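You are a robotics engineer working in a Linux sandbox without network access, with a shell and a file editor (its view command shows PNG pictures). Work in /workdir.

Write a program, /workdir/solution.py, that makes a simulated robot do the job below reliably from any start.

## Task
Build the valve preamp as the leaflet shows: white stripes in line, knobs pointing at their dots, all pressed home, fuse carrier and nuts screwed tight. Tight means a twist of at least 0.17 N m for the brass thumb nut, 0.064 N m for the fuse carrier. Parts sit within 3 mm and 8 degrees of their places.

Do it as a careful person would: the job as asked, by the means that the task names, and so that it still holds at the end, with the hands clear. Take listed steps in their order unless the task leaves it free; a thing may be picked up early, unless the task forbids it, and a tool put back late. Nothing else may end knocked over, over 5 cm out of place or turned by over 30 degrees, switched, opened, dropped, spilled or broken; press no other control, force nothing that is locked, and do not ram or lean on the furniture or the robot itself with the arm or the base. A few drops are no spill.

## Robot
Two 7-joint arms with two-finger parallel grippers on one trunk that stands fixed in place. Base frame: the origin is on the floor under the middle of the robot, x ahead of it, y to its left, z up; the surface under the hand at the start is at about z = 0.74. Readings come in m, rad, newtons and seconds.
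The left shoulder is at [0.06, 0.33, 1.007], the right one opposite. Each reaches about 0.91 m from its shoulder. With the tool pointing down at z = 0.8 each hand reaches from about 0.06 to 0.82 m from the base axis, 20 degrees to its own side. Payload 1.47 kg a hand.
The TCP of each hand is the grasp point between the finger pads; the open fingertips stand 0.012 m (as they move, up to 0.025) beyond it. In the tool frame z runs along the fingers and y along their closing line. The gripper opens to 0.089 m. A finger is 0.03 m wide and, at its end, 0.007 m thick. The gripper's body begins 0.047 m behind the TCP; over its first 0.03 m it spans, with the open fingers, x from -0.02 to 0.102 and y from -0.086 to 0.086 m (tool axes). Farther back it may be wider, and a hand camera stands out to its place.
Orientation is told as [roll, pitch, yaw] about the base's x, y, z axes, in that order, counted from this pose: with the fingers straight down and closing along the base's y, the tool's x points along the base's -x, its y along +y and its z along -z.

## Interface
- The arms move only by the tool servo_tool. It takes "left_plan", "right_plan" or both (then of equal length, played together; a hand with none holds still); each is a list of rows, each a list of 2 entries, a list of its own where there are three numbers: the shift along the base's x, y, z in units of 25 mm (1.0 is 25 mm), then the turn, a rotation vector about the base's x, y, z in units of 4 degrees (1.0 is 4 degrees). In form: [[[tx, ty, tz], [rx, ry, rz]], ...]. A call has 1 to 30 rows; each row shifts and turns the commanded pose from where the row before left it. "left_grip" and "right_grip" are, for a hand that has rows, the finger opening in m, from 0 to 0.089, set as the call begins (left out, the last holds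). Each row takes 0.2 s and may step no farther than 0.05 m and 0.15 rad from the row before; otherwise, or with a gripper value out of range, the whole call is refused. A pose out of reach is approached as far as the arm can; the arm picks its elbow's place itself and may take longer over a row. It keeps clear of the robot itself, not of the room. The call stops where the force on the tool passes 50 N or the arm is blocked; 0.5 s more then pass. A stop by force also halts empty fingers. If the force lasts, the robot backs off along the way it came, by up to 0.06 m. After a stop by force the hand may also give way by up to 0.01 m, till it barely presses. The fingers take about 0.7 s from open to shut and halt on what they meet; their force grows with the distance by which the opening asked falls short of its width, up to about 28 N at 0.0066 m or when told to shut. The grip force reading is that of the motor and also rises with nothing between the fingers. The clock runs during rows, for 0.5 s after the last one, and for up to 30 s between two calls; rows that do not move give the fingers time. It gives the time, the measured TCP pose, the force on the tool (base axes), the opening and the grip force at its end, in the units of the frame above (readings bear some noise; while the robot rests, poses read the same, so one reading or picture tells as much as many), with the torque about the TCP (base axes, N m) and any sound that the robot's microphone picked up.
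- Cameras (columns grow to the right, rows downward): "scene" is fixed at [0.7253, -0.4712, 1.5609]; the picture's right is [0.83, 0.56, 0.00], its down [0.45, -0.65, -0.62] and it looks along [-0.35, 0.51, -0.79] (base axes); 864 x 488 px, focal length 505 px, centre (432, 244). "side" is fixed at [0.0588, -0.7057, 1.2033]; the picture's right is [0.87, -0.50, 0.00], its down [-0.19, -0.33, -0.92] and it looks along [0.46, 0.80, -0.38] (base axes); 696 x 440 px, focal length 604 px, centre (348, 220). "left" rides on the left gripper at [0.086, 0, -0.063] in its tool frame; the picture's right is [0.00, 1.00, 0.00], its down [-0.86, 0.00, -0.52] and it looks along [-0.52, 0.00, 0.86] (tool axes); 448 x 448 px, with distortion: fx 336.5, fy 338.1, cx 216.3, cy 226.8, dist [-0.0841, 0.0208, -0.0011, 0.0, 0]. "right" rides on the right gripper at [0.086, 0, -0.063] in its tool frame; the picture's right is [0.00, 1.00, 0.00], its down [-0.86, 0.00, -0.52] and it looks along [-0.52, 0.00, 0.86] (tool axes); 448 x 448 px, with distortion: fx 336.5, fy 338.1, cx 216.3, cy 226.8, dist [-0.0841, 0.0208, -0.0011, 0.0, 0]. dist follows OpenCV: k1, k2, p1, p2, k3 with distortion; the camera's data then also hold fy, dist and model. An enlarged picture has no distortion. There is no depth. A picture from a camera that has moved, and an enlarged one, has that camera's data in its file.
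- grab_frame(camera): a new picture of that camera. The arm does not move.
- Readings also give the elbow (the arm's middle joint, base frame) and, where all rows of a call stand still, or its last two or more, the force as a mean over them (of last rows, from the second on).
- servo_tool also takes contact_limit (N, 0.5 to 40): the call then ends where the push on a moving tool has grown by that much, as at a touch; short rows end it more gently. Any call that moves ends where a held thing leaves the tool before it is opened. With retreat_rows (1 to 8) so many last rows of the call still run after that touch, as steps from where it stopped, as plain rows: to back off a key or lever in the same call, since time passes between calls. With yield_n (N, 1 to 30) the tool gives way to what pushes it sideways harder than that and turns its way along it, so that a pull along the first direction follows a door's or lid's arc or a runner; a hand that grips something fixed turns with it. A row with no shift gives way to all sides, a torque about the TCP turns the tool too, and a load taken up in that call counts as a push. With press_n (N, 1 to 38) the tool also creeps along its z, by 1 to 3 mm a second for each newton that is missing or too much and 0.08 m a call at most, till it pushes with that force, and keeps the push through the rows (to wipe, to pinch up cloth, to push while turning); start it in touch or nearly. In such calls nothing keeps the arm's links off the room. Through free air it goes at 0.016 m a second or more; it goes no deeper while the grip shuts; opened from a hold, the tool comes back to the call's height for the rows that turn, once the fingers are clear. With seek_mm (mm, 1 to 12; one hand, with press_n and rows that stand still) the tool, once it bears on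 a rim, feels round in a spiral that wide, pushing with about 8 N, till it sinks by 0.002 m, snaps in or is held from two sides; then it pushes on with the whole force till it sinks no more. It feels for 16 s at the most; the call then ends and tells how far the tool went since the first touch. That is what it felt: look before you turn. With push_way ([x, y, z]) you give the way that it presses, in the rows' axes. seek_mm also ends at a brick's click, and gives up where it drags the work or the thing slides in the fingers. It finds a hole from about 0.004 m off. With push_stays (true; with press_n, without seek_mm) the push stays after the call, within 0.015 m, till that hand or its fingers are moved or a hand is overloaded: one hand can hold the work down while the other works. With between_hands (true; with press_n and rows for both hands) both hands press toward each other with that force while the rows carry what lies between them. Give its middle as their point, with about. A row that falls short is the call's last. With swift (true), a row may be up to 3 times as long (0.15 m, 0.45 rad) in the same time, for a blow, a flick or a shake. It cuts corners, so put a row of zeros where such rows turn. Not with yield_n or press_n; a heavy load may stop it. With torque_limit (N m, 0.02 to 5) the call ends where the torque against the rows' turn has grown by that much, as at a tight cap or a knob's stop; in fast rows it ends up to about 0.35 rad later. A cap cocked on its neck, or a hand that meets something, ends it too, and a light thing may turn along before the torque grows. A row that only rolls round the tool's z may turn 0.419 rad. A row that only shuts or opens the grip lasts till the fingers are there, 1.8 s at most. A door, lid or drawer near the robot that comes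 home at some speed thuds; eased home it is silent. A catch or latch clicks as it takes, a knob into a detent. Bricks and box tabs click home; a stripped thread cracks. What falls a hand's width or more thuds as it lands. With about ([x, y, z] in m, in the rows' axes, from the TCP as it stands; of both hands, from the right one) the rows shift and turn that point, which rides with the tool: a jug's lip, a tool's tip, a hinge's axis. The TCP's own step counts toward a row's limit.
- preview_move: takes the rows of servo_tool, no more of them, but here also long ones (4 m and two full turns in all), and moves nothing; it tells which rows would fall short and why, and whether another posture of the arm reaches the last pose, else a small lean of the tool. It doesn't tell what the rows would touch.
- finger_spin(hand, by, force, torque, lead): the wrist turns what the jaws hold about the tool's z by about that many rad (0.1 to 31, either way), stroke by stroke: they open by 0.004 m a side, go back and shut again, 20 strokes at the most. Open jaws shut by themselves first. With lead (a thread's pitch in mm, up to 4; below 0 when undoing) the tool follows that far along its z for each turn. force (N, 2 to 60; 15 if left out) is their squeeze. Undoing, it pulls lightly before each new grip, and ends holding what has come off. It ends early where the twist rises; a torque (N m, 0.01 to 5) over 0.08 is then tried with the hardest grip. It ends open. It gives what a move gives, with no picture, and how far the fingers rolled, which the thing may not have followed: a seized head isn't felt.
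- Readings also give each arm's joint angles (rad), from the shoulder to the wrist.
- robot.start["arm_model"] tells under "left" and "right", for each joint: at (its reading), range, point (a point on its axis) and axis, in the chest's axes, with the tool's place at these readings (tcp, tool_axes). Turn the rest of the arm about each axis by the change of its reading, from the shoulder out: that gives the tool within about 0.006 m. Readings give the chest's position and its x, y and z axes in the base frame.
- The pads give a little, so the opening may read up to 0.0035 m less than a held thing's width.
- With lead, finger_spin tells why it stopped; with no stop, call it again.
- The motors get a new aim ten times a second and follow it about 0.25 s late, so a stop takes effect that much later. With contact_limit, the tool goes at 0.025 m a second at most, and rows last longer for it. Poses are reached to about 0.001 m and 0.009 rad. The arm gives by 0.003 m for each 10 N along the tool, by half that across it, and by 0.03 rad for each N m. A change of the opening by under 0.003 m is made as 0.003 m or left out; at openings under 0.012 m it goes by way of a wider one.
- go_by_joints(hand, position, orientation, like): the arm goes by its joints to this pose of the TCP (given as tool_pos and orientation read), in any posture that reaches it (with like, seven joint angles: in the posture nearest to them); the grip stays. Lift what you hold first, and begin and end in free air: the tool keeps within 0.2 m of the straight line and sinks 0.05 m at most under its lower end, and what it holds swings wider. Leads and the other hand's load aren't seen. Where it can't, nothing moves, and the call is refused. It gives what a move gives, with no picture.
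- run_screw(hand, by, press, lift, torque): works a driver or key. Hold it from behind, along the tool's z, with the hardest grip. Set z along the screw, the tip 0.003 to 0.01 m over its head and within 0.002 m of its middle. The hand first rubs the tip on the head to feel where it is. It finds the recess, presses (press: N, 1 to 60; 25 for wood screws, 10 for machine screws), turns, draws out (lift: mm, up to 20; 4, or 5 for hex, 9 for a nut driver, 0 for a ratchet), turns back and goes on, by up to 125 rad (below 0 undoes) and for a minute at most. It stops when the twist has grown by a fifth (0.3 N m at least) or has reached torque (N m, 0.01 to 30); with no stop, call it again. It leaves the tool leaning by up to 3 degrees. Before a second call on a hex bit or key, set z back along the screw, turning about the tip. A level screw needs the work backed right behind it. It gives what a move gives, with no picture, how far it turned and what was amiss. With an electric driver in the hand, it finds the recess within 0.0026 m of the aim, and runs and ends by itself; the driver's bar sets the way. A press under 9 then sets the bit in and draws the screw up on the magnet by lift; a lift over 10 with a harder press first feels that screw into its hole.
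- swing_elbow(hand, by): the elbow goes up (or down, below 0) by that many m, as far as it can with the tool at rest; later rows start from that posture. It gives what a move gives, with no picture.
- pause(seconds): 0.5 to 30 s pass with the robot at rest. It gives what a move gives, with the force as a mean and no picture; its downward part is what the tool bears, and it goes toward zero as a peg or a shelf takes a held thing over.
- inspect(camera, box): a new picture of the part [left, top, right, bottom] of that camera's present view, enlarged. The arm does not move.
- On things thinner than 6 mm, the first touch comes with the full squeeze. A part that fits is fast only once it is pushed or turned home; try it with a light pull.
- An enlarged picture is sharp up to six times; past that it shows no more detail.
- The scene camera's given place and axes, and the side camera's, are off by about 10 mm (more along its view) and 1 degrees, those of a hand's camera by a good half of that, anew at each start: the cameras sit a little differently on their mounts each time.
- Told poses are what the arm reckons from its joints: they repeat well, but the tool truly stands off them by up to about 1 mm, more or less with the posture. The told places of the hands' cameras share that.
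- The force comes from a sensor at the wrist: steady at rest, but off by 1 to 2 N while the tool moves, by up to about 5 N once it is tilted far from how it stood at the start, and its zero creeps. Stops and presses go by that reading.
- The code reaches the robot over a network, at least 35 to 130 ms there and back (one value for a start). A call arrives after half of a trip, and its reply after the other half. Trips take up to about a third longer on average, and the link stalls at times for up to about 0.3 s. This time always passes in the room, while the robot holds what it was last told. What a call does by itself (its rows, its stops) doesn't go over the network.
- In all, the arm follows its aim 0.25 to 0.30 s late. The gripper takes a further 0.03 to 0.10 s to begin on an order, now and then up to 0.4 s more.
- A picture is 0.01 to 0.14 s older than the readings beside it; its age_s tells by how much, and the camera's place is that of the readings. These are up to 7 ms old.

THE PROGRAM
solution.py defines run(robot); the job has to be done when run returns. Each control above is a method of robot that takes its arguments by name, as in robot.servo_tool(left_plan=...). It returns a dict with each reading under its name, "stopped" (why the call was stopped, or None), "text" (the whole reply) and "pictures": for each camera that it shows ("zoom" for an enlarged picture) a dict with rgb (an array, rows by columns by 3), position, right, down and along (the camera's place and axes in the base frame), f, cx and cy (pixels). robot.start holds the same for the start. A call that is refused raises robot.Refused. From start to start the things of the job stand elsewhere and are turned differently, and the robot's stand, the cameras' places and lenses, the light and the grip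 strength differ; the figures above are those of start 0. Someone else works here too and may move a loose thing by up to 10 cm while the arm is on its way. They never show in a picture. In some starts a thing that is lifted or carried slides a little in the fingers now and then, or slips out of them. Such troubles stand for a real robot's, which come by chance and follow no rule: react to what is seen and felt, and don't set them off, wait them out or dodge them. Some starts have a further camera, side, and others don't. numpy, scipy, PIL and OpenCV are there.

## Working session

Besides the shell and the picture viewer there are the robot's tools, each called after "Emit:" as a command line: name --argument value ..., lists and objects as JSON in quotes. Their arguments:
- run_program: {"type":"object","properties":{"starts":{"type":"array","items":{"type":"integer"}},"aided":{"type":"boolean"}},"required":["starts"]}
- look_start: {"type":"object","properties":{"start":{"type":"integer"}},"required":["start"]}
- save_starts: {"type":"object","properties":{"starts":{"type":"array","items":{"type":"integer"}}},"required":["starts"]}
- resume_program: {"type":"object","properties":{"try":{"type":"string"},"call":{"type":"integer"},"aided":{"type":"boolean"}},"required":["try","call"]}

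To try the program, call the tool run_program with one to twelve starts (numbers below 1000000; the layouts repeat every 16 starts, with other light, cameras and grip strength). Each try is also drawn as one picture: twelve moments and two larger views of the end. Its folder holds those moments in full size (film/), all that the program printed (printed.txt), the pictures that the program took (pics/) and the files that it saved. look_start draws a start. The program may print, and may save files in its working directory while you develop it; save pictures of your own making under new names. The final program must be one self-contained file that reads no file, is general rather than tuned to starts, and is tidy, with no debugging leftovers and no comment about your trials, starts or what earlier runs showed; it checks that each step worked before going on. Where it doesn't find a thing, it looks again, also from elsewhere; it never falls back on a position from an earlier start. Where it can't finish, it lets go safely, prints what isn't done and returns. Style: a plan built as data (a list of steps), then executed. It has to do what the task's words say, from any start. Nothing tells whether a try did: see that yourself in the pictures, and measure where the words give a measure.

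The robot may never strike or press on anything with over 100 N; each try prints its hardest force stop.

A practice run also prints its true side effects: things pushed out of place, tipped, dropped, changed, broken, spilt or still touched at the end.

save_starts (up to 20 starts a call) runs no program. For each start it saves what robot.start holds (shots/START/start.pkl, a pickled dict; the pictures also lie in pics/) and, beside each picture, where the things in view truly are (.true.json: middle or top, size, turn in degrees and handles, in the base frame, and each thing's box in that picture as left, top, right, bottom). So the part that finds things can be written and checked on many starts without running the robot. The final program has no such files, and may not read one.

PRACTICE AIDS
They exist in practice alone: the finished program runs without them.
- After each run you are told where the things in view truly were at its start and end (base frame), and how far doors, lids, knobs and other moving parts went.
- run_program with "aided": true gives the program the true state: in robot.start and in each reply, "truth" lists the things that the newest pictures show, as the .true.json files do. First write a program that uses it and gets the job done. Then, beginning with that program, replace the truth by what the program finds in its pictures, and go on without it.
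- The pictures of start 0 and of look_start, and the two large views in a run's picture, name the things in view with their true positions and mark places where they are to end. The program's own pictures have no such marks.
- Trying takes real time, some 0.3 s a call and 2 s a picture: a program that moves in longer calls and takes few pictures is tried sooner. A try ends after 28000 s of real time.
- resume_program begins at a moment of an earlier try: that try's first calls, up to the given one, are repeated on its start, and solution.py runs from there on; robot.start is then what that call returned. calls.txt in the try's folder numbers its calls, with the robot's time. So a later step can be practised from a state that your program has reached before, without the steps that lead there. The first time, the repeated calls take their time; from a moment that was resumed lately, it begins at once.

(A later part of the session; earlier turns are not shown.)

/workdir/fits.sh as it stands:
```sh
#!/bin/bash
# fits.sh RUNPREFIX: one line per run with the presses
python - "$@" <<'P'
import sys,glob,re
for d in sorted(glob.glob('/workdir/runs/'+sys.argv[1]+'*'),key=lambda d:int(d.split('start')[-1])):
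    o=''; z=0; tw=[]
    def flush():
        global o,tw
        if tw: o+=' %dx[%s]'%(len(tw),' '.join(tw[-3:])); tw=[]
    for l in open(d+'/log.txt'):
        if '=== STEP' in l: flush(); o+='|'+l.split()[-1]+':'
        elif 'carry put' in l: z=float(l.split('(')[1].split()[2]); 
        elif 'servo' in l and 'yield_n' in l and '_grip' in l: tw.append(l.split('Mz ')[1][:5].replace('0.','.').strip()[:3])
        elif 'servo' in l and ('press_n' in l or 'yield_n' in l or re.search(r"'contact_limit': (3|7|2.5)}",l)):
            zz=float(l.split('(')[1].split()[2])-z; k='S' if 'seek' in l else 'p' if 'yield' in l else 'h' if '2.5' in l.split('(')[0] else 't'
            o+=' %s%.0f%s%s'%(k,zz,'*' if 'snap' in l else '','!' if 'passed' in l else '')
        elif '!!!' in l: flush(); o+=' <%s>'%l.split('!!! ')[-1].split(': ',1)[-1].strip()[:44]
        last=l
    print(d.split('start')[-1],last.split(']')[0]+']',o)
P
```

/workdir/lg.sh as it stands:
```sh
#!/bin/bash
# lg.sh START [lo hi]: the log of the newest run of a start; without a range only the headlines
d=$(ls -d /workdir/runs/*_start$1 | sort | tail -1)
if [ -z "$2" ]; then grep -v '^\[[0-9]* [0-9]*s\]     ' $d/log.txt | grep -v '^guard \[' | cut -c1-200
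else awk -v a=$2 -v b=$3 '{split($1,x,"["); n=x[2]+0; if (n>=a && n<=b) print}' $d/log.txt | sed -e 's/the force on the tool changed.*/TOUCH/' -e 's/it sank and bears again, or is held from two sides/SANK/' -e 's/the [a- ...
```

Emit:
run_program --starts '[35,57,59,61,62,42,63,40,33,37,39,34]' --aided true

```text
start 35: the program ran to its end; ended at 2747 s after 1039 calls; force stops 0; side effects: none; picture: runs/038_start35/film.png
truly, at the start (base frame, m): preamp chassis middle [0.643, 0.047, 0.834], turned -87.0 degrees; black valve guard middle [0.659, -0.312, 0.766], turned 3.0 degrees; small valve middle [0.571, 0.223, 0.767], turned 103.0 degrees; small valve middle [0.733, 0.272, 0.791], turned -87.0 degrees; large valve middle [0.663, 0.268, 0.799], turned -87.0 degrees; red input transformer middle [0.505, 0.196, 0.769], turned 54.0 degrees; blue capacitor middle [0.613, -0.174, 0.793], turned -87.0 degrees; screening can middle [0.623, 0.403, 0.771], turned -35.0 degrees; brass thumb nut middle [0.47, 0.295, 0.76], turned -65.0 degrees; blue capacitor middle [0.683, -0.171, 0.793], turned -87.0 degrees; screening can middle [0.529, 0.356, 0.771], turned -149.0 degrees; brass thumb nut middle [0.611, 0.338, 0.76], turned -4.0 degrees; fuse carrier middle [0.537, -0.14, 0.761], turned 70.0 degrees; red pointer knob middle [0.588, -0.223, 0.761], turned 176.0 degrees; blue pointer knob middle [0.73, -0.191, 0.761], turned 45.0 degrees; yellow pointer knob middle [0.513, -0.223, 0.761], turned -45.0 degrees
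truly, at the end (base frame, m): preamp chassis middle [0.643, 0.047, 0.834], turned -88.0 degrees; black valve guard middle [0.701, 0.05, 0.902], turned 92.0 degrees; small valve middle [0.701, 0.049, 0.84], turned -88.0 degrees; small valve middle [0.698, 0.119, 0.84], turned -87.0 degrees; large valve middle [0.704, -0.02, 0.848], turned -88.0 degrees; red input transformer middle [0.639, 0.137, 0.832], turned -88.0 degrees; blue capacitor middle [0.645, 0.007, 0.831], turned -88.0 degrees; screening can middle [0.701, 0.05, 0.844], turned -117.0 degrees; brass thumb nut middle [0.706, -0.072, 0.914], turned -51.0 degrees; blue capacitor middle [0.642, 0.072, 0.831], turned -72.0 degrees; screening can middle [0.698, 0.119, 0.844], turned -75.0 degrees; brass thumb nut middle [0.696, 0.171, 0.914], turned 28.0 degrees; fuse carrier middle [0.648, -0.053, 0.824], turned -13.0 degrees; red pointer knob middle [0.581, 0.144, 0.815], turned -87.0 degrees; blue pointer knob middle [0.583, 0.09, 0.815], turned -88.0 degrees; yellow pointer knob middle [0.586, 0.035, 0.815], turned -88.0 degrees
can over V2: the left hand was stopped: stopped in row 10 (left hand): the held thing left the tool; the commanded pose is now the measured one
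The preamp is built.

start 57: the program ran to its end; ended at 2979 s after 1108 calls; force stops 0; side effects: none; picture: runs/038_start57/film.png
truly, at the start (base frame, m): preamp chassis middle [0.561, -0.012, 0.834], turned -91.0 degrees; black valve guard middle [0.552, -0.372, 0.766], turned -1.0 degrees; small valve middle [0.51, 0.163, 0.767], turned 103.0 degrees; small valve middle [0.696, 0.244, 0.767], turned 101.0 degrees; large valve middle [0.596, 0.207, 0.799], turned -91.0 degrees; red input transformer middle [0.77, 0.279, 0.769], turned -78.0 degrees; blue capacitor middle [0.515, -0.231, 0.793], turned -91.0 degrees; screening can middle [0.428, 0.071, 0.771], turned -38.0 degrees; brass thumb nut middle [0.458, 0.281, 0.76], turned -91.0 degrees; blue capacitor middle [0.585, -0.233, 0.793], turned -91.0 degrees; screening can middle [0.575, 0.269, 0.771], turned -108.0 degrees; brass thumb nut middle [0.515, 0.333, 0.76], turned -150.0 degrees; fuse carrier middle [0.391, -0.124, 0.762], turned 152.0 degrees; red pointer knob middle [0.536, -0.282, 0.761], turned 19.0 degrees; blue pointer knob middle [0.583, -0.303, 0.761], turned -109.0 degrees; yellow pointer knob middle [0.455, -0.298, 0.761], turned 51.0 degrees
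truly, at the end (base frame, m): preamp chassis middle [0.561, -0.012, 0.834], turned -91.0 degrees; black valve guard middle [0.619, -0.012, 0.902], turned 89.0 degrees; small valve middle [0.619, -0.013, 0.839], turned -91.0 degrees; small valve middle [0.62, 0.057, 0.839], turned -91.0 degrees; large valve middle [0.616, -0.083, 0.848], turned -91.0 degrees; red input transformer middle [0.563, 0.078, 0.832], turned -92.0 degrees; blue capacitor middle [0.56, -0.052, 0.831], turned 119.0 degrees; screening can middle [0.619, -0.013, 0.844], turned -1.0 degrees; brass thumb nut middle [0.622, 0.109, 0.914], turned -57.0 degrees; blue capacitor middle [0.561, 0.013, 0.831], turned -106.0 degrees; screening can middle [0.62, 0.057, 0.844], turned 44.0 degrees; brass thumb nut middle [0.615, -0.135, 0.914], turned -70.0 degrees; fuse carrier middle [0.558, -0.112, 0.824], turned 60.0 degrees; red pointer knob middle [0.505, 0.09, 0.815], turned -91.0 degrees; blue pointer knob middle [0.504, 0.035, 0.815], turned -92.0 degrees; yellow pointer knob middle [0.502, -0.02, 0.815], turned -92.0 degrees
valve V2: there is no way to take the small valve
The preamp is built.

start 59: the program ran to its end; ended at 2596 s after 921 calls; force stops 1, the hardest at 50 N; side effects: none; picture: runs/038_start59/film.png
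truly, at the start (base frame, m): preamp chassis middle [0.618, -0.042, 0.834], turned -86.0 degrees; black valve guard middle [0.645, -0.401, 0.766], turned 4.0 degrees; small valve middle [0.562, 0.175, 0.791], turned -86.0 degrees; small valve middle [0.69, 0.14, 0.767], turned -104.0 degrees; large valve middle [0.632, 0.18, 0.799], turned -86.0 degrees; red input transformer middle [0.461, 0.039, 0.769], turned -22.0 degrees; blue capacitor middle [0.595, -0.264, 0.793], turned -86.0 degrees; screening can middle [0.478, 0.221, 0.771], turned -98.0 degrees; brass thumb nut middle [0.465, 0.269, 0.76], turned 158.0 degrees; blue capacitor middle [0.664, -0.259, 0.793], turned -86.0 degrees; screening can middle [0.555, 0.33, 0.771], turned -89.0 degrees; brass thumb nut middle [0.552, 0.244, 0.76], turned -86.0 degrees; fuse carrier middle [0.546, -0.227, 0.762], turned -90.0 degrees; red pointer knob middle [0.6, -0.334, 0.761], turned -74.0 degrees; blue pointer knob middle [0.67, -0.329, 0.761], turned -104.0 degrees; yellow pointer knob middle [0.519, -0.345, 0.761], turned 49.0 degrees
truly, at the end (base frame, m): preamp chassis middle [0.618, -0.042, 0.834], turned -86.0 degrees; black valve guard middle [0.676, -0.037, 0.902], turned 94.0 degrees; small valve middle [0.671, 0.032, 0.84], turned -86.0 degrees; small valve middle [0.676, -0.038, 0.839], turned -86.0 degrees; large valve middle [0.681, -0.107, 0.848], turned -85.0 degrees; red input transformer middle [0.611, 0.048, 0.832], turned -87.0 degrees; blue capacitor middle [0.621, -0.082, 0.831], turned -116.0 degrees; screening can middle [0.671, 0.032, 0.844], turned 43.0 degrees; brass thumb nut middle [0.685, -0.159, 0.914], turned 67.0 degrees; blue capacitor middle [0.616, -0.017, 0.831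], turned -40.0 degrees; screening can middle [0.676, -0.038, 0.844], turned 122.0 degrees; brass thumb nut middle [0.667, 0.084, 0.914], turned 145.0 degrees; fuse carrier middle [0.625, -0.141, 0.824], turned -177.0 degrees; red pointer knob middle [0.553, 0.054, 0.815], turned -86.0 degrees; blue pointer knob middle [0.557, -0.001, 0.815], turned -85.0 degrees; yellow pointer knob middle [0.561, -0.056, 0.815], turned -87.0 degrees
The preamp is built.

start 61: the program ran to its end; ended at 2392 s after 856 calls; force stops 0; side effects: none; picture: runs/038_start61/film.png
truly, at the start (base frame, m): preamp chassis middle [0.522, 0.069, 0.834], turned -91.0 degrees; black valve guard middle [0.514, -0.291, 0.766], turned -1.0 degrees; small valve middle [0.487, 0.29, 0.791], turned -91.0 degrees; small valve middle [0.627, 0.287, 0.791], turned -91.0 degrees; large valve middle [0.557, 0.288, 0.799], turned -91.0 degrees; red input transformer middle [0.372, 0.109, 0.769], turned -171.0 degrees; blue capacitor middle [0.477, -0.15, 0.793], turned -91.0 degrees; screening can middle [0.692, 0.362, 0.771], turned 132.0 degrees; brass thumb nut middle [0.383, 0.385, 0.76], turned -127.0 degrees; blue capacitor middle [0.547, -0.152, 0.793], turned -91.0 degrees; screening can middle [0.601, 0.337, 0.771], turned -93.0 degrees; brass thumb nut middle [0.523, 0.336, 0.76], turned -42.0 degrees; fuse carrier middle [0.433, -0.193, 0.761], turned -118.0 degrees; red pointer knob middle [0.476, -0.22, 0.761], turned -79.0 degrees; blue pointer knob middle [0.587, -0.231, 0.761], turned -154.0 degrees; yellow pointer knob middle [0.364, -0.232, 0.761], turned -171.0 degrees
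truly, at the end (base frame, m): preamp chassis middle [0.521, 0.069, 0.834], turned -91.0 degrees; black valve guard middle [0.58, 0.068, 0.902], turned -92.0 degrees; small valve middle [0.58, 0.067, 0.84], turned -92.0 degrees; small valve middle [0.582, 0.137, 0.84], turned -91.0 degrees; large valve middle [0.578, -0.002, 0.847], turned -91.0 degrees; red input transformer middle [0.524, 0.159, 0.832], turned -92.0 degrees; blue capacitor middle [0.521, 0.029, 0.831], turned -1.0 degrees; screening can middle [0.581, 0.137, 0.844], turned -107.0 degrees; brass thumb nut middle [0.577, -0.054, 0.914], turned -1.0 degrees; blue capacitor middle [0.522, 0.094, 0.831], turned 59.0 degrees; screening can middle [0.579, 0.067, 0.844], turned -19.0 degrees; brass thumb nut middle [0.582, 0.189, 0.914], turned 17.0 degrees; fuse carrier middle [0.519, -0.031, 0.824], turned -106.0 degrees; red pointer knob middle [0.466, 0.17, 0.815], turned -91.0 degrees; blue pointer knob middle [0.465, 0.115, 0.815], turned -91.0 degrees; yellow pointer knob middle [0.463, 0.06, 0.815], turned -92.0 degrees
The preamp is built.

start 62: the program ran to its end; ended at 2671 s after 946 calls; force stops 0; side effects: none; picture: runs/038_start62/film.png
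truly, at the start (base frame, m): preamp chassis middle [0.593, 0.065, 0.834], turned -85.0 degrees; black valve guard middle [0.621, -0.294, 0.766], turned 5.0 degrees; small valve middle [0.481, 0.225, 0.767], turned -89.0 degrees; small valve middle [0.679, 0.245, 0.767], turned -74.0 degrees; large valve middle [0.605, 0.287, 0.799], turned -85.0 degrees; red input transformer middle [0.455, 0.415, 0.769], turned 170.0 degrees; blue capacitor middle [0.57, -0.157, 0.793], turned -85.0 degrees; screening can middle [0.756, 0.391, 0.771], turned -84.0 degrees; brass thumb nut middle [0.433, 0.351, 0.76], turned -117.0 degrees; blue capacitor middle [0.64, -0.152, 0.793], turned -85.0 degrees; screening can middle [0.702, 0.446, 0.771], turned -74.0 degrees; brass thumb nut middle [0.542, 0.337, 0.76], turned -68.0 degrees; fuse carrier middle [0.441, -0.153, 0.762], turned -128.0 degrees; red pointer knob middle [0.58, -0.21, 0.761], turned 143.0 degrees; blue pointer knob middle [0.685, -0.224, 0.761], turned -65.0 degrees; yellow pointer knob middle [0.447, -0.223, 0.761], turned 119.0 degrees
truly, at the end (base frame, m): preamp chassis middle [0.592, 0.065, 0.834], turned -86.0 degrees; black valve guard middle [0.65, 0.068, 0.902], turned 94.0 degrees; small valve middle [0.645, 0.139, 0.839], turned -85.0 degrees; small valve middle [0.65, 0.069, 0.839], turned -86.0 degrees; large valve middle [0.655, 0.0, 0.848], turned -86.0 degrees; red input transformer middle [0.586, 0.155, 0.832], turned -87.0 degrees; blue capacitor middle [0.595, 0.025, 0.831], turned -41.0 degrees; screening can middle [0.645, 0.139, 0.844], turned 110.0 degrees; brass thumb nut middle [0.659, -0.052, 0.914], turned -23.0 degrees; blue capacitor middle [0.59, 0.09, 0.831], turned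 -86.0 degrees; screening can middle [0.65, 0.069, 0.844], turned -100.0 degrees; brass thumb nut middle [0.641, 0.191, 0.914], turned 36.0 degrees; fuse carrier middle [0.6, -0.035, 0.824], turned -161.0 degrees; red pointer knob middle [0.527, 0.16, 0.815], turned -87.0 degrees; blue pointer knob middle [0.531, 0.105, 0.815], turned -84.0 degrees; yellow pointer knob middle [0.535, 0.051, 0.815], turned -84.0 degrees
The preamp is built.

start 42: the program ran to its end; ended at 2666 s after 992 calls; force stops 0; side effects: none; picture: runs/038_start42/film.png
truly, at the start (base frame, m): preamp chassis middle [0.434, -0.06, 0.834], turned -84.0 degrees; black valve guard middle [0.471, -0.418, 0.766], turned 6.0 degrees; small valve middle [0.345, 0.228, 0.767], turned 179.0 degrees; small valve middle [0.49, 0.22, 0.768], turned 112.0 degrees; large valve middle [0.442, 0.162, 0.799], turned -84.0 degrees; red input transformer middle [0.265, 0.031, 0.769], turned 3.0 degrees; blue capacitor middle [0.417, -0.283, 0.793], turned -84.0 degrees; screening can middle [0.525, 0.314, 0.771], turned -107.0 degrees; brass thumb nut middle [0.321, 0.275, 0.76], turned -150.0 degrees; blue capacitor middle [0.486, -0.276, 0.793], turned -84.0 degrees; screening can middle [0.559, 0.248, 0.771], turned -130.0 degrees; brass thumb nut middle [0.365, 0.293, 0.76], turned 98.0 degrees; fuse carrier middle [0.266, -0.264, 0.759], turned -167.0 degrees; red pointer knob middle [0.406, -0.362, 0.761], turned -127.0 degrees; blue pointer knob middle [0.477, -0.35, 0.761], turned 160.0 degrees; yellow pointer knob middle [0.325, -0.354, 0.761], turned 55.0 degrees
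truly, at the end (base frame, m): preamp chassis middle [0.434, -0.06, 0.834], turned -84.0 degrees; black valve guard middle [0.492, -0.055, 0.902], turned 95.0 degrees; small valve middle [0.492, -0.054, 0.839], turned -85.0 degrees; small valve middle [0.485, 0.016, 0.839], turned -83.0 degrees; large valve middle [0.499, -0.124, 0.847], turned -84.0 degrees; red input transformer middle [0.425, 0.03, 0.832], turned -84.0 degrees; blue capacitor middle [0.438, -0.1, 0.831], turned -174.0 degrees; screening can middle [0.492, -0.054, 0.844], turned -57.0 degrees; brass thumb nut middle [0.504, -0.176, 0.914], turned -20.0 degrees; blue capacitor middle [0.432, -0.035, 0.831], turned -159.0 degrees; screening can middle [0.485, 0.016, 0.844], turned -69.0 degrees; brass thumb nut middle [0.48, 0.067, 0.914], turned -82.0 degrees; fuse carrier middle [0.444, -0.159, 0.824], turned 141.0 degrees; red pointer knob middle [0.367, 0.034, 0.815], turned -83.0 degrees; blue pointer knob middle [0.372, -0.021, 0.815], turned -84.0 degrees; yellow pointer knob middle [0.378, -0.076, 0.815], turned -85.0 degrees
transformer T1: the left hand was stopped: stopped in row 5 (left hand): the held thing left the tool; the commanded pose is now the measured one
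The preamp is built.

start 63: the program ran to its end; ended at 3024 s after 1101 calls; force stops 0; side effects: none; picture: runs/038_start63/film.png
truly, at the start (base frame, m): preamp chassis middle [0.524, -0.075, 0.834], turned -90.0 degrees; black valve guard middle [0.527, -0.435, 0.766], turned 0.0 degrees; small valve middle [0.429, 0.199, 0.767], turned -58.0 degrees; small valve middle [0.622, 0.146, 0.791], turned -90.0 degrees; large valve middle [0.552, 0.145, 0.799], turned -90.0 degrees; red input transformer middle [0.497, 0.19, 0.769], turned 83.0 degrees; blue capacitor middle [0.485, -0.295, 0.793], turned -90.0 degrees; screening can middle [0.684, 0.274, 0.771], turned 84.0 degrees; brass thumb nut middle [0.361, 0.229, 0.76], turned 176.0 degrees; blue capacitor middle [0.555, -0.295, 0.793], turned -90.0 degrees; screening can middle [0.726, 0.174, 0.771], turned -138.0 degrees; brass thumb nut middle [0.491, 0.269, 0.76], turned -179.0 degrees; fuse carrier middle [0.375, -0.224, 0.761], turned 89.0 degrees; red pointer knob middle [0.455, -0.354, 0.761], turned -167.0 degrees; blue pointer knob middle [0.556, -0.365, 0.761], turned -108.0 degrees; yellow pointer knob middle [0.345, -0.343, 0.752], turned -88.0 degrees
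truly, at the end (base frame, m): preamp chassis middle [0.524, -0.075, 0.834], turned -90.0 degrees; black valve guard middle [0.582, -0.074, 0.902], turned -90.0 degrees; small valve middle [0.582, -0.074, 0.839], turned -89.0 degrees; small valve middle [0.581, -0.004, 0.84], turned -90.0 degrees; large valve middle [0.582, -0.144, 0.847], turned -90.0 degrees; red input transformer middle [0.523, 0.015, 0.832], turned -89.0 degrees; blue capacitor middle [0.524, -0.115, 0.831], turned 151.0 degrees; screening can middle [0.582, -0.074, 0.844], turned 117.0 degrees; brass thumb nut middle [0.583, -0.196, 0.914], turned 93.0 degrees; blue capacitor middle [0.524, -0.05, 0.831], turned 151.0 degrees; screening can middle [0.581, -0.004, 0.844], turned -178.0 degrees; brass thumb nut middle [0.581, 0.048, 0.914], turned -95.0 degrees; fuse carrier middle [0.525, -0.175, 0.824], turned -15.0 degrees; red pointer knob middle [0.465, 0.025, 0.815], turned -90.0 degrees; blue pointer knob middle [0.465, -0.03, 0.815], turned -90.0 degrees; yellow pointer knob middle [0.466, -0.085, 0.815], turned -90.0 degrees
knob LEVEL: there is no way to take the yellow knob
The preamp is built.

start 40: the program ran to its end; ended at 2741 s after 997 calls; force stops 0; side effects: none; picture: runs/038_start40/film.png
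truly, at the start (base frame, m): preamp chassis middle [0.518, -0.039, 0.834], turned -93.0 degrees; black valve guard middle [0.497, -0.398, 0.766], turned -3.0 degrees; small valve middle [0.492, 0.137, 0.767], turned -85.0 degrees; small valve middle [0.626, 0.218, 0.767], turned -83.0 degrees; large valve middle [0.561, 0.179, 0.799], turned -93.0 degrees; red input transformer middle [0.478, 0.254, 0.769], turned -92.0 degrees; blue capacitor middle [0.465, -0.256, 0.793], turned -93.0 degrees; screening can middle [0.703, 0.215, 0.771], turned -179.0 degrees; brass thumb nut middle [0.381, 0.291, 0.76], turned 39.0 degrees; blue capacitor middle [0.535, -0.26, 0.793], turned -93.0 degrees; screening can middle [0.469, 0.339, 0.77], turned -151.0 degrees; brass thumb nut middle [0.541, 0.235, 0.76], turned 107.0 degrees; fuse carrier middle [0.371, -0.215, 0.761], turned -81.0 degrees; red pointer knob middle [0.479, -0.321, 0.761], turned -86.0 degrees; blue pointer knob middle [0.549, -0.32, 0.761], turned 76.0 degrees; yellow pointer knob middle [0.414, -0.32, 0.761], turned -47.0 degrees
truly, at the end (base frame, m): preamp chassis middle [0.518, -0.039, 0.834], turned -93.0 degrees; black valve guard middle [0.575, -0.043, 0.902], turned 87.0 degrees; small valve middle [0.575, -0.042, 0.84], turned -92.0 degrees; small valve middle [0.58, 0.028, 0.839], turned -96.0 degrees; large valve middle [0.571, -0.112, 0.848], turned -93.0 degrees; red input transformer middle [0.523, 0.051, 0.832], turned -94.0 degrees; blue capacitor middle [0.516, -0.079, 0.831], turned 177.0 degrees; screening can middle [0.58, 0.028, 0.844], turned 161.0 degrees; brass thumb nut middle [0.569, -0.164, 0.914], turned 111.0 degrees; blue capacitor middle [0.519, -0.014, 0.831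], turned -63.0 degrees; screening can middle [0.576, -0.042, 0.844], turned 72.0 degrees; brass thumb nut middle [0.583, 0.079, 0.914], turned 167.0 degrees; fuse carrier middle [0.512, -0.139, 0.824], turned -170.0 degrees; red pointer knob middle [0.466, 0.064, 0.815], turned -93.0 degrees; blue pointer knob middle [0.463, 0.009, 0.815], turned -92.0 degrees; yellow pointer knob middle [0.459, -0.046, 0.815], turned -94.0 degrees
The preamp is built.

start 33: the program ran to its end; ended at 2400 s after 863 calls; force stops 0; side effects: none; picture: runs/038_start33/film.png
truly, at the start (base frame, m): preamp chassis middle [0.516, 0.112, 0.834], turned -93.0 degrees; black valve guard middle [0.499, -0.248, 0.766], turned -3.0 degrees; small valve middle [0.491, 0.385, 0.769], turned 79.0 degrees; small valve middle [0.626, 0.327, 0.791], turned -93.0 degrees; large valve middle [0.556, 0.33, 0.799], turned -93.0 degrees; red input transformer middle [0.353, 0.15, 0.769], turned 51.0 degrees; blue capacitor middle [0.466, -0.106, 0.793], turned -93.0 degrees; screening can middle [0.709, 0.375, 0.771], turned 156.0 degrees; brass thumb nut middle [0.437, 0.439, 0.76], turned -26.0 degrees; blue capacitor middle [0.536, -0.109, 0.793], turned -93.0 degrees; screening can middle [0.402, 0.492, 0.77], turned -102.0 degrees; brass thumb nut middle [0.539, 0.472, 0.76], turned -22.0 degrees; fuse carrier middle [0.394, -0.029, 0.762], turned 24.0 degrees; red pointer knob middle [0.479, -0.18, 0.761], turned -54.0 degrees; blue pointer knob middle [0.569, -0.195, 0.761], turned 88.0 degrees; yellow pointer knob middle [0.343, -0.122, 0.761], turned 0.0 degrees
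truly, at the end (base frame, m): preamp chassis middle [0.516, 0.112, 0.834], turned -93.0 degrees; black valve guard middle [0.575, 0.109, 0.902], turned -93.0 degrees; small valve middle [0.574, 0.11, 0.839], turned -92.0 degrees; small valve middle [0.577, 0.179, 0.839], turned -93.0 degrees; large valve middle [0.571, 0.04, 0.847], turned -93.0 degrees; red input transformer middle [0.52, 0.202, 0.832], turned -92.0 degrees; blue capacitor middle [0.514, 0.072, 0.831], turned -33.0 degrees; screening can middle [0.577, 0.179, 0.844], turned -154.0 degrees; brass thumb nut middle [0.568, -0.012, 0.914], turned -85.0 degrees; blue capacitor middle [0.517, 0.137, 0.831], turned -17.0 degrees; screening can middle [0.574, 0.109, 0.844], turned -18.0 degrees; brass thumb nut middle [0.579, 0.231, 0.914], turned -45.0 degrees; fuse carrier middle [0.511, 0.012, 0.824], turned 75.0 degrees; red pointer knob middle [0.463, 0.215, 0.815], turned -94.0 degrees; blue pointer knob middle [0.46, 0.16, 0.815], turned -93.0 degrees; yellow pointer knob middle [0.458, 0.105, 0.815], turned -93.0 degrees
The preamp is built.

start 37: the program ran to its end; ended at 2859 s after 1037 calls; force stops 0; side effects: none; picture: runs/038_start37/film.png
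truly, at the start (base frame, m): preamp chassis middle [0.547, -0.125, 0.834], turned -89.0 degrees; black valve guard middle [0.556, -0.485, 0.766], turned 1.0 degrees; small valve middle [0.517, 0.05, 0.786], turned -138.0 degrees; small valve middle [0.641, 0.098, 0.791], turned -89.0 degrees; large valve middle [0.571, 0.096, 0.799], turned -89.0 degrees; red input transformer middle [0.416, -0.041, 0.769], turned 13.0 degrees; blue capacitor middle [0.512, -0.346, 0.793], turned -89.0 degrees; screening can middle [0.744, 0.18, 0.771], turned 48.0 degrees; brass thumb nut middle [0.427, 0.192, 0.76], turned -26.0 degrees; blue capacitor middle [0.582, -0.344, 0.793], turned -89.0 degrees; screening can middle [0.626, 0.239, 0.771], turned -149.0 degrees; brass thumb nut middle [0.522, 0.133, 0.76], turned -174.0 degrees; fuse carrier middle [0.407, -0.296, 0.761], turned -88.0 degrees; red pointer knob middle [0.514, -0.416, 0.761], turned -77.0 degrees; blue pointer knob middle [0.636, -0.348, 0.761], turned 71.0 degrees; yellow pointer knob middle [0.469, -0.436, 0.761], turned -124.0 degrees
truly, at the end (base frame, m): preamp chassis middle [0.547, -0.125, 0.834], turned -89.0 degrees; black valve guard middle [0.605, -0.124, 0.902], turned -89.0 degrees; small valve middle [0.605, -0.123, 0.84], turned -88.0 degrees; small valve middle [0.603, -0.053, 0.839], turned -89.0 degrees; large valve middle [0.607, -0.193, 0.847], turned -89.0 degrees; red input transformer middle [0.545, -0.035, 0.832], turned -87.0 degrees; blue capacitor middle [0.548, -0.165, 0.831], turned 152.0 degrees; screening can middle [0.603, -0.053, 0.844], turned 65.0 degrees; brass thumb nut middle [0.608, -0.245, 0.914], turned -39.0 degrees; blue capacitor middle [0.546, -0.1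, 0.831], turned -29.0 degrees; screening can middle [0.605, -0.123, 0.844], turned -90.0 degrees; brass thumb nut middle [0.602, -0.001, 0.914], turned -131.0 degrees; fuse carrier middle [0.55, -0.225, 0.824], turned -42.0 degrees; red pointer knob middle [0.487, -0.026, 0.815], turned -87.0 degrees; blue pointer knob middle [0.488, -0.081, 0.815], turned -89.0 degrees; yellow pointer knob middle [0.489, -0.136, 0.815], turned -88.0 degrees
transformer T1: the fingers met something on their way to the transformer
transformer T1: the fingers met something on their way to the transformer
The preamp is built.

start 39: the program ran to its end; ended at 2482 s after 893 calls; force stops 0; side effects: none; picture: runs/038_start39/film.png
truly, at the start (base frame, m): preamp chassis middle [0.544, 0.119, 0.834], turned -90.0 degrees; black valve guard middle [0.547, -0.241, 0.766], turned 0.0 degrees; small valve middle [0.502, 0.339, 0.791], turned -90.0 degrees; small valve middle [0.635, 0.296, 0.786], turned -167.0 degrees; large valve middle [0.572, 0.34, 0.799], turned -90.0 degrees; red input transformer middle [0.402, 0.488, 0.769], turned 140.0 degrees; blue capacitor middle [0.506, -0.101, 0.793], turned -90.0 degrees; screening can middle [0.597, 0.468, 0.77], turned -98.0 degrees; brass thumb nut middle [0.455, 0.377, 0.76], turned 43.0 degrees; blue capacitor middle [0.576, -0.1, 0.793], turned -90.0 degrees; screening can middle [0.558, 0.414, 0.771], turned 123.0 degrees; brass thumb nut middle [0.497, 0.409, 0.76], turned -90.0 degrees; fuse carrier middle [0.436, -0.102, 0.774], turned -90.0 degrees; red pointer knob middle [0.498, -0.311, 0.752], turned -171.0 degrees; blue pointer knob middle [0.547, -0.149, 0.761], turned 141.0 degrees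; yellow pointer knob middle [0.377, -0.181, 0.761], turned 174.0 degrees
truly, at the end (base frame, m): preamp chassis middle [0.544, 0.119, 0.834], turned -90.0 degrees; black valve guard middle [0.602, 0.12, 0.902], turned 90.0 degrees; small valve middle [0.602, 0.19, 0.84], turned -90.0 degrees; small valve middle [0.602, 0.12, 0.84], turned -91.0 degrees; large valve middle [0.602, 0.05, 0.847], turned -88.0 degrees; red input transformer middle [0.544, 0.209, 0.833], turned -90.0 degrees; blue capacitor middle [0.544, 0.079, 0.831], turned 121.0 degrees; screening can middle [0.602, 0.12, 0.844], turned 136.0 degrees; brass thumb nut middle [0.603, -0.002, 0.914], turned 88.0 degrees; blue capacitor middle [0.544, 0.144, 0.831], turned -60.0 degrees; screening can middle [0.601, 0.19, 0.844], turned 31.0 degrees; brass thumb nut middle [0.601, 0.242, 0.914], turned 49.0 degrees; fuse carrier middle [0.545, 0.019, 0.824], turned 121.0 degrees; red pointer knob middle [0.485, 0.219, 0.815], turned -89.0 degrees; blue pointer knob middle [0.486, 0.164, 0.815], turned -91.0 degrees; yellow pointer knob middle [0.486, 0.109, 0.815], turned -90.0 degrees
can over V1: the can is not where it was seen
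The preamp is built.

start 34: the program ran to its end; ended at 2337 s after 822 calls; force stops 0; side effects: none; picture: runs/038_start34/film.png
truly, at the start (base frame, m): preamp chassis middle [0.572, 0.123, 0.834], turned -83.0 degrees; black valve guard middle [0.587, -0.26, 0.766], turned 2.0 degrees; small valve middle [0.523, 0.318, 0.791], turned -88.0 degrees; small valve middle [0.663, 0.323, 0.791], turned -88.0 degrees; large valve middle [0.593, 0.32, 0.799], turned -88.0 degrees; red input transformer middle [0.427, 0.106, 0.769], turned 75.0 degrees; blue capacitor middle [0.541, -0.122, 0.793], turned -88.0 degrees; screening can middle [0.411, 0.44, 0.771], turned 171.0 degrees; brass thumb nut middle [0.468, 0.458, 0.76], turned 67.0 degrees; blue capacitor middle [0.611, -0.119, 0.793], turned -88.0 degrees; screening can middle [0.698, 0.383, 0.771], turned -151.0 degrees; brass thumb nut middle [0.515, 0.387, 0.76], turned -88.0 degrees; fuse carrier middle [0.409, -0.119, 0.754], turned 152.0 degrees; red pointer knob middle [0.514, -0.195, 0.761], turned 38.0 degrees; blue pointer knob middle [0.646, -0.167, 0.761], turned -21.0 degrees; yellow pointer knob middle [0.435, -0.216, 0.761], turned -30.0 degrees
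truly, at the end (base frame, m): preamp chassis middle [0.571, 0.124, 0.834], turned -83.0 degrees; black valve guard middle [0.629, 0.131, 0.902], turned 98.0 degrees; small valve middle [0.628, 0.131, 0.839], turned -84.0 degrees; small valve middle [0.62, 0.201, 0.84], turned -84.0 degrees; large valve middle [0.637, 0.062, 0.847], turned -79.0 degrees; red input transformer middle [0.56, 0.213, 0.832], turned -82.0 degrees; blue capacitor middle [0.576, 0.084, 0.831], turned -53.0 degrees; screening can middle [0.629, 0.131, 0.844], turned 157.0 degrees; brass thumb nut middle [0.644, 0.01, 0.914], turned -159.0 degrees; blue capacitor middle [0.568, 0.149, 0.831], turned -83.0 degrees; screening can middle [0.62, 0.201, 0.844], turned -158.0 degrees; brass thumb nut middle [0.613, 0.252, 0.914], turned -116.0 degrees; fuse carrier middle [0.583, 0.025, 0.824], turned 24.0 degrees; red pointer knob middle [0.501, 0.216, 0.814], turned -82.0 degrees; blue pointer knob middle [0.508, 0.161, 0.815], turned -83.0 degrees; yellow pointer knob middle [0.515, 0.107, 0.815], turned -84.0 degrees
The preamp is built.
```

```bash
cd /workdir && cp solution.py /workdir/data/sol038.py && ./fits.sh 038 | sed -e 's/: t/:t/g' | cut -c1-700; grep -oh "heard: [a-z ,]*" runs/038_*/log.txt | sort | uniq -c; grep -H "heard: [^s]" runs/038_*/log.txt | cut -c1-220
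```

```text
33 [863 2400s] |V1:t12 S6 p-0*|V2: h5 t6 p0*|V3:t12 S5 p-1*|V1: h0 h1 t1 p-5*|V2: h-2 t1 p-5*|C1:t7 p1*|C2:t6 p0*|T1: h-1 t12 S4 p0*|F1: h-0 h9 t-0 11x[-.0 .17 .10]|GAIN:t1 p-1*|TONE:t1 p-1*|LEVEL:t1 p-7*|guard:t-0|nut:t-0|nut:t1 <The preamp is built.>
34 [822 2337s] |V1:t6 p0*|V2:t6 p1*|V3:t6 p-0*|V1: h1 t13 S1 p-3*|V2: h-1 t2 p-0*|C1:t6 p-0*|C2:t6 p0*|T1: h11 h13 h13 h12 h0 t12 S5 p0*|F1: h22 h22 h22 h22 h22 h11 t-0 13x[.04 .08 .10]|GAIN:t1 p-7*|TONE:t12 S1 p-1*|LEVEL:t11 S1 p-3*|guard:t17 S-2|nut:t7 S2|nut:t4 S-0 <The preamp is built.>
35 [1039 2747s] |V1:t11 S6 p0*|V2: h-0 h0 t8 S5 p-0*|V3:t6 p-1*|V1: h0 t13 S0 p-1*|V2: <the left hand was stopped: stopped in row 10> h-1 t-0 t-0 p-2*|C1:t6 p-0*|C2:t8 S6 p-3*|T1: h-1 h-0 t6 p0*|F1: h0 h6 t0 15x[.10 .11 .12]|GAIN:t1 p0*|TONE:t1 p-2*|LEVEL:t12 S1 p-1*|guard:t18 S-2|nut:t0|nut:t-0 20x[.12 .24 .22] <The preamp is built.>
37 [1037 2859s] |V1:t7 p0*|V2: h10 h1 t6 p-0*|V3:t12 S5 p-0*|V1: h1 t0 p-2*|V2: h1 t12 S-1 p-10*|C1:t7 p0*|C2:t6 p0*|T1: <the fingers met something on their way to th> <the fingers met something on their way to th> h-0 h0 t6 p-0*|F1: h-1 h3 t0 12x[.09 .18 .12]|GAIN:t2 p-2*|TONE:t13 S3 p0*|LEVEL:t14 S2 p-5*|guard:t-0|nut:t1|nut:t-0 <The preamp is built.>
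39 [893 2482s] |V1:t7 p1*|V2: h4 t13 S6 p0*|V3:t12 S5 p-0*|V1: h-2 <the can is not where it was seen> t1 p-4*|V2: h-0 t13 S1 p-2*|C1:t6 p0*|C2:t7 p1*|T1: h-1 t12 S4 p-10*|F1:t-0 11x[.03 .12 .18]|GAIN: h3 t10 S-0* p-7|TONE:t1 p-1*|LEVEL:t14 S1 p-2*|guard:t0|nut:t0|nut:t0 <The preamp is built.>
40 [997 2741s] |V1: h-1 h-0 h7 h16 h16 h9 h4 t10 S5 p-1*|V2: h10 h10 h12 h12 h-0 t12 S5 p0*|V3:t7 p0*|V1: h-0 h-0 t1 p-0*|V2: h-0 t0 p-2*|C1:t11 S4 p-8*|C2:t6 p0*|T1: h-2 t5 p-1*|F1: h0 h10 t0 15x[.05 .09 .09]|GAIN:t12 S1 p-1*|TONE:t2 p-0*|LEVEL:t1 p-6*|guard:t-0|nut:t-2|nut:t3 S-0 <The preamp is built.>
42 [992 2666s] |V1: h2 t6 p-0*|V2: h0 t11 S5 p-0*|V3:t6 p0*|V1: h-1 h-0 t13 S1 p-1*|V2: h-2 t14 S1 p-1*|C1:t8 S2* p2|C2:t6 p0*|T1: <the left hand was stopped: stopped in row 5 > h0 t4 p-1*|F1: h8 h-0 h8 t0 11x[.01 .09 .13]|GAIN:t2 p-0*|TONE:t12 S1 p-1*|LEVEL:t1 p-0*|guard:t10 S2|nut:t4 S-1|nut:t-1 <The preamp is built.>
57 [1108 2979s] |V1: h-0 h0 t6 p-0*|V2: h0 <there is no way to take the small valve> h0 h0 t7 p0*|V3:t12 S6 p1*|V1: h1 h-0 t1 p-0*|V2: h1 t1 p-1*|C1:t10 S4 p-6*|C2:t6 p0*|T1: h10 h13 h10 h10 h10 h11 h13 h13 h13 h13 h13 h-0 t5 p-0*|F1: h12 t0 12x[.10 .15 .14]|GAIN:t1 p-2*|TONE:t2 p-4*|LEVEL:t2 p-7*|guard:t-1|nut:t4 S-1|nut:t5 S0 <The preamp is built.>
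59 [921 2596s] |V1:t6 p-0*|V2: h-0 h-0 h-0 t7 p-0*|V3:t6 p0*!|V1: h0 t13 S1 p-2*|V2: h-0 t2 p-2*|C1:t6 p0*|C2:t6 p0*|T1: h10 h10 h9 h-0 t11 S4 p-2*|F1: h-0 h18 t0 12x[.03 .11 .12]|GAIN:t10 S2 p-1*|TONE:t2 p-1*|LEVEL:t12 S2 p-2*|guard:t-1|nut:t0|nut:t0 <The preamp is built.>
61 [856 2392s] |V1:t6 p0*|V2:t6 p-0*|V3:t7 p0*|V1: h0 h-0 h1 t1 p-0*|V2: h1 t1 p-0*|C1:t6 p0*|C2:t6 p0*|T1: h-1 t6 p0*|F1: h-0 h6 t0 11x[.01 .11 .13]|GAIN:t1 p-1*|TONE:t2 p-0*|LEVEL:t1 p-2*|guard:t-1|nut:t1|nut:t0 <The preamp is built.>
62 [946 2671s] |V1: h-1 h1 t5 p-1*|V2: h3 t6 p-1*|V3:t11 S5 p-0*|V1: h1 h1 t14 S1 p-0*|V2: h0 t0 t0 p-8*|C1:t6 p0*|C2:t7 p0*|T1: h-0 t11 S4 p-1*|F1: h0 h6 t0 12x[.08 .11 .13]|GAIN:t10 S1 p-1*|TONE:t2 p-1*|LEVEL:t11 S0* p-4|guard:t-1|nut:t-0|nut:t-1 <The preamp is built.>
63 [1101 3024s] |V1:t5 p-0*|V2: h12 h13 h14 h2 t12 S6 p0*|V3:t6 p-0*|V1: h-0 h0 t0 t0 p-4*|V2: h0 h-0 t0 p-5*|C1:t6 p-0*|C2:t10 S4 p-10*|T1: h-0 h0 t11 S1 p-1*|F1: h-0 h5 t0 13x[.08 .10 .10]|GAIN:t1 p-1*|TONE:t2 p-1*|LEVEL: <there is no way to take the yellow knob> h-0 h0 h3 t13 S4 p0*|guard:t-0|nut:t-1|nut:t-0 <The preamp is built.>
    132 heard: snap
```

View /workdir/runs/038_start59/film.png

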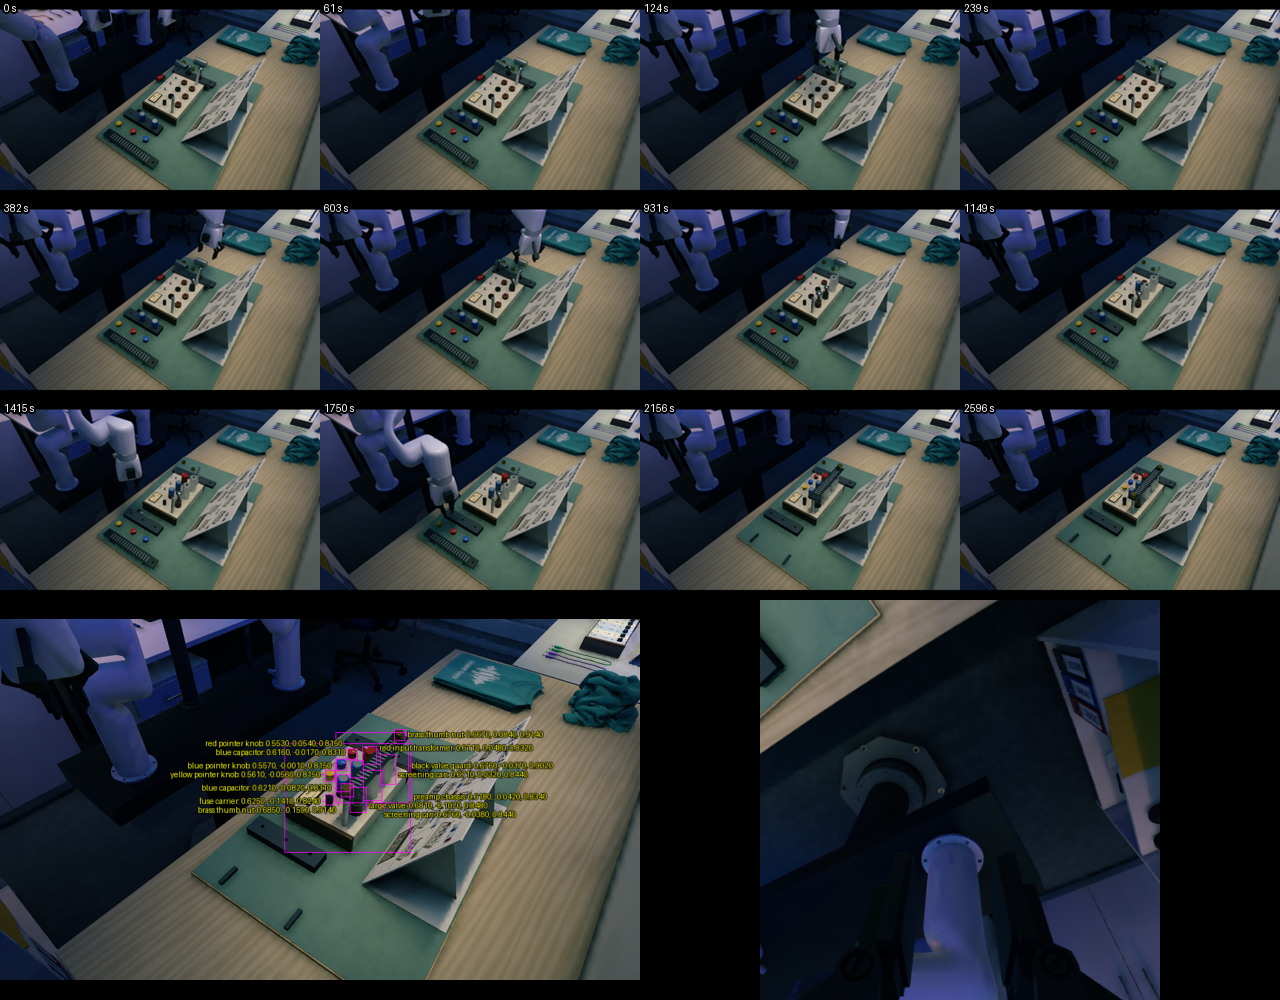

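```bash
cd /workdir && n=$(grep -m1 "passed" runs/038_start59/log.txt | sed 's/^\[\([0-9]*\).*/\1/'); ./lg.sh 59 $((n-5)) $((n+4)) | cut -c1-200; echo; ./lg.sh 57 | sed -n '/STEP valve V2/,/STEP valve V3/p' | grep -v "held_pose\|check_before\|carry\|^capac" | cut -c1-190; echo; ./lg.sh 63 | sed -n '/STEP knob LEVEL/,/STEP valve g/p' | grep -v "held_pose\|check_before\|carry\|^capac" | cut -c1-190
```

```text
[297] r 6  (680.7 -102.7 889.7 y-55.9 l-0.2,0.0) F [-0.3  0.1 -0.1] Mz 0.000 w 32.4 
[298] held_pose d [-1.4  0.4  0.4] r [-0.  -0.3 -0. ] [0.74, 0.73] 0.0s
[299] check_before_put d [-0.8  0.2 -0. ] yaw -0.07 match 0.90 0.0s
[299] carry put (677.4 -101.5 854.9 y-55.8 l0.3,0.2) 0.1s
[300] r 3  (677.3 -102.1 878.1 y-55.9 l0.3,0.3) F [-0.4  0.2  0.1] Mz 0.000 w 32.4 
[301] r 10 {contact_limit: 7} (677.6 -101.7 860.9 y-55.9 l0.3,0.3) F [ 0.5 -0.1  0.4] Mz 0.000 w 32.4 TOUCH
[302] r 20 {yield_n: 1.5, contact_limit: 25} (676.9 -101.5 855.0 y-55.9 l-0.1,-0.4) F [ 0.  -0.5  1.2] Mz 0.000 w 32.4 the force on the tool passed its limit at 50 N (the readings are from  heard: sna
[303] r 5 {right_grip: 0.0398} (676.9 -101.5 855.0 y-55.9 l-0.1,-0.4) F [-0.3  0.2  0.3] Mz 0.000 w 39.9 
[304] r 5  (677.1 -101.5 889.8 y-55.9 l-0.1,-0.4) F [-0.3 -0.1  0.4] Mz 0.000 w 39.9 
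[305] r 14  (649.1 -124.0 924.4 y-14.0 l11.0,-2.9) F [-0.2  0.2  0.3] Mz -0.010 w 39.9 
[306] r 5 {right_grip: 0.089} (649.1 -124.1 924.5 y-14.1 l11.0,-2.9) F [-0.1  0.2  0.4] Mz -0.010 w 88.5 

[199 481s] === STEP valve V2
[211 518s] study small valve (545.7 167.2 767.7 h-9.5 ax -1.00 -0.06 -0.03) mid [509.1 165.  766.6] [0.65, 0.65] mark None 0.4s
[220 546s] study small valve (545.5 167.4 767.5 h-13.7 ax -1.00 -0.06 -0.03) mid [509.  165.1 766.5] [0.65, 0.65] mark None 0.4s
[232 585s] study large valve (595.6 208.5 754.8 h-90.7 ax -0.00 0.00 1.00) mid [595.4 208.6 799.5] [0.71, 0.71] mark 0 0.095 0.5s
[232 585s] plan_move left large valve w32.8 c0.7 pick (595.5 208.5 818.6 y-105.7 l0.0,0.0) put (665.6 205.9 818.6 y118.7 l0.0,-0.0) hole=True 3.4s
[260 654s] study small valve (545.6 167.1 767.7 h-14.1 ax -1.00 -0.06 -0.03) mid [509.  165.  766.6] [0.66, 0.66] mark None 0.4s
[269 682s] study small valve (545.5 167.2 767.6 h-18.4 ax -1.00 -0.06 -0.03) mid [508.9 165.  766.5] [0.66, 0.66] mark None 0.4s
[269 682s] !!! valve V2: there is no way to take the small valve
[331 780s] survey chassis (560.7 -11.6 751.6 h-91.3 ax -0.00 -0.00 1.00) bench (560.7 -11.7 751.9 h-91.3 ax -0.00 -0.00 1.00)
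[340 837s] study small valve (545.4 167.7 767.5 h3.9 ax -1.00 -0.07 -0.03) mid [508.8 165.3 766.5] [0.66, 0.66] mark None 0.4s
[349 864s] study small valve (545.6 167.1 767.5 h-1.5 ax -1.00 -0.06 -0.03) mid [509.  165.  766.5] [0.65, 0.64] mark None 0.4s
[349 864s] plan_move left small valve w73.3 c6.4 pick (508.2 171.6 783.0 y92.3 l-59.9,-4.4) put (456.3 332.9 781.4 y133.7 l0.0,0.0) hole=False 2.1s
[379 929s] study small valve (474.7 365.8 767.6 h46.3 ax -0.73 -0.68 -0.03) mid [447.9 340.8 766.5] [0.71, 0.71] mark None 0.4s
[379 929s] plan_move left small valve w27.4 c1.8 pick (433.7 327.7 783.6 y-137.1 l42.1,-45.3) put (530.7 226.1 810.3 y-106.3 l-28.8,8.4) hole=True 1.8s
[409 1001s] study small valve (526.3 212.1 754.8 h28.5 ax 0.00 0.00 1.00) mid [526.3 212.1 791.4] [0.71, 0.71] mark 120 0.111 0.5s
[409 1001s] plan_move left small valve w27.4 c0.9 pick (526.1 206.1 813.5 y88.5 l0.0,0.0) put (613.5 -9.8 861.3 y-31.3 l0.0,-0.0) hole=False 1.1s
[430 1041s] mark_error small valve 0 (0 0.095) 0.1s
[430 1041s] === STEP valve V3

[770 1936s] === STEP knob LEVEL
[782 1975s] study yellow knob (355.4 -343.8 752.1 h1.9 ax -1.00 -0.04 -0.02) mid [ 346.  -344.1  751.9] [0.84, 0.83] mark None 0.5s
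[792 2011s] study yellow knob (355.5 -343.8 752.3 h1.8 ax -1.00 -0.03 -0.02) mid [ 346.1 -344.1  752.1] [0.84, 0.83] mark None 0.5s
[792 2011s] !!! knob LEVEL: there is no way to take the yellow knob
[853 2113s] survey chassis (524.0 -75.8 752.2 h-89.6 ax 0.00 0.00 1.00) bench (524.1 -76.1 752.0 h-89.5 ax -0.00 0.00 1.00)
[862 2148s] study yellow knob (355.4 -343.8 751.7 h-175.8 ax -1.00 -0.04 0.03) mid [ 346.  -344.2  751.9] [0.8, 0.81] mark None 0.4s
[862 2148s] plan_move right yellow knob w25.0 c4.3 pick (345.4 -344.2 777.1 y2.5 l0.7,-16.3) put (407.4 -368.0 789.6 y135.5 l12.6,12.8) hole=False 6.8s
[892 2224s] study yellow knob (399.5 -359.9 764.1 h131.8 ax 0.69 -0.72 -0.01) mid [ 406.  -366.7  764. ] [0.83, 0.84] mark None 0.4s
[892 2224s] plan_move right yellow knob w25.0 c1.4 pick (409.4 -370.3 781.8 y133.5 l0.6,0.6) put (409.8 -370.3 782.4 y135.5 l0.0,-0.0) hole=False 7.1s
[922 2293s] study yellow knob (397.2 -362.5 763.8 h-44.5 ax 0.71 -0.70 0.03) mid [ 403.9 -369.   764.1] [0.83, 0.83] mark None 0.4s
[922 2293s] plan_move right yellow knob w25.0 c2.8 pick (416.2 -381.1 782.0 y-44.5 l35.4,36.0) put (415.3 -382.1 783.0 y120.5 l32.8,19.3) hole=False 2.9s
[956 2372s] study yellow knob (404.9 -366.9 752.2 h-125.5 ax 0.00 0.00 1.00) mid [ 404.9 -366.9  761.6] [0.95, 0.95] mark 324 0.167 0.3s
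[956 2372s] plan_move right yellow knob w25.0 c1.6 pick (404.9 -366.9 782.4 y129.5 l0.0,0.0) put (466.1 -86.2 835.3 y165.4 l-0.0,0.0) hole=False 1.4s
[980 2425s] mark_error yellow knob 0 (0 0.123) 0.1s
[980 2425s] === STEP valve guard
```

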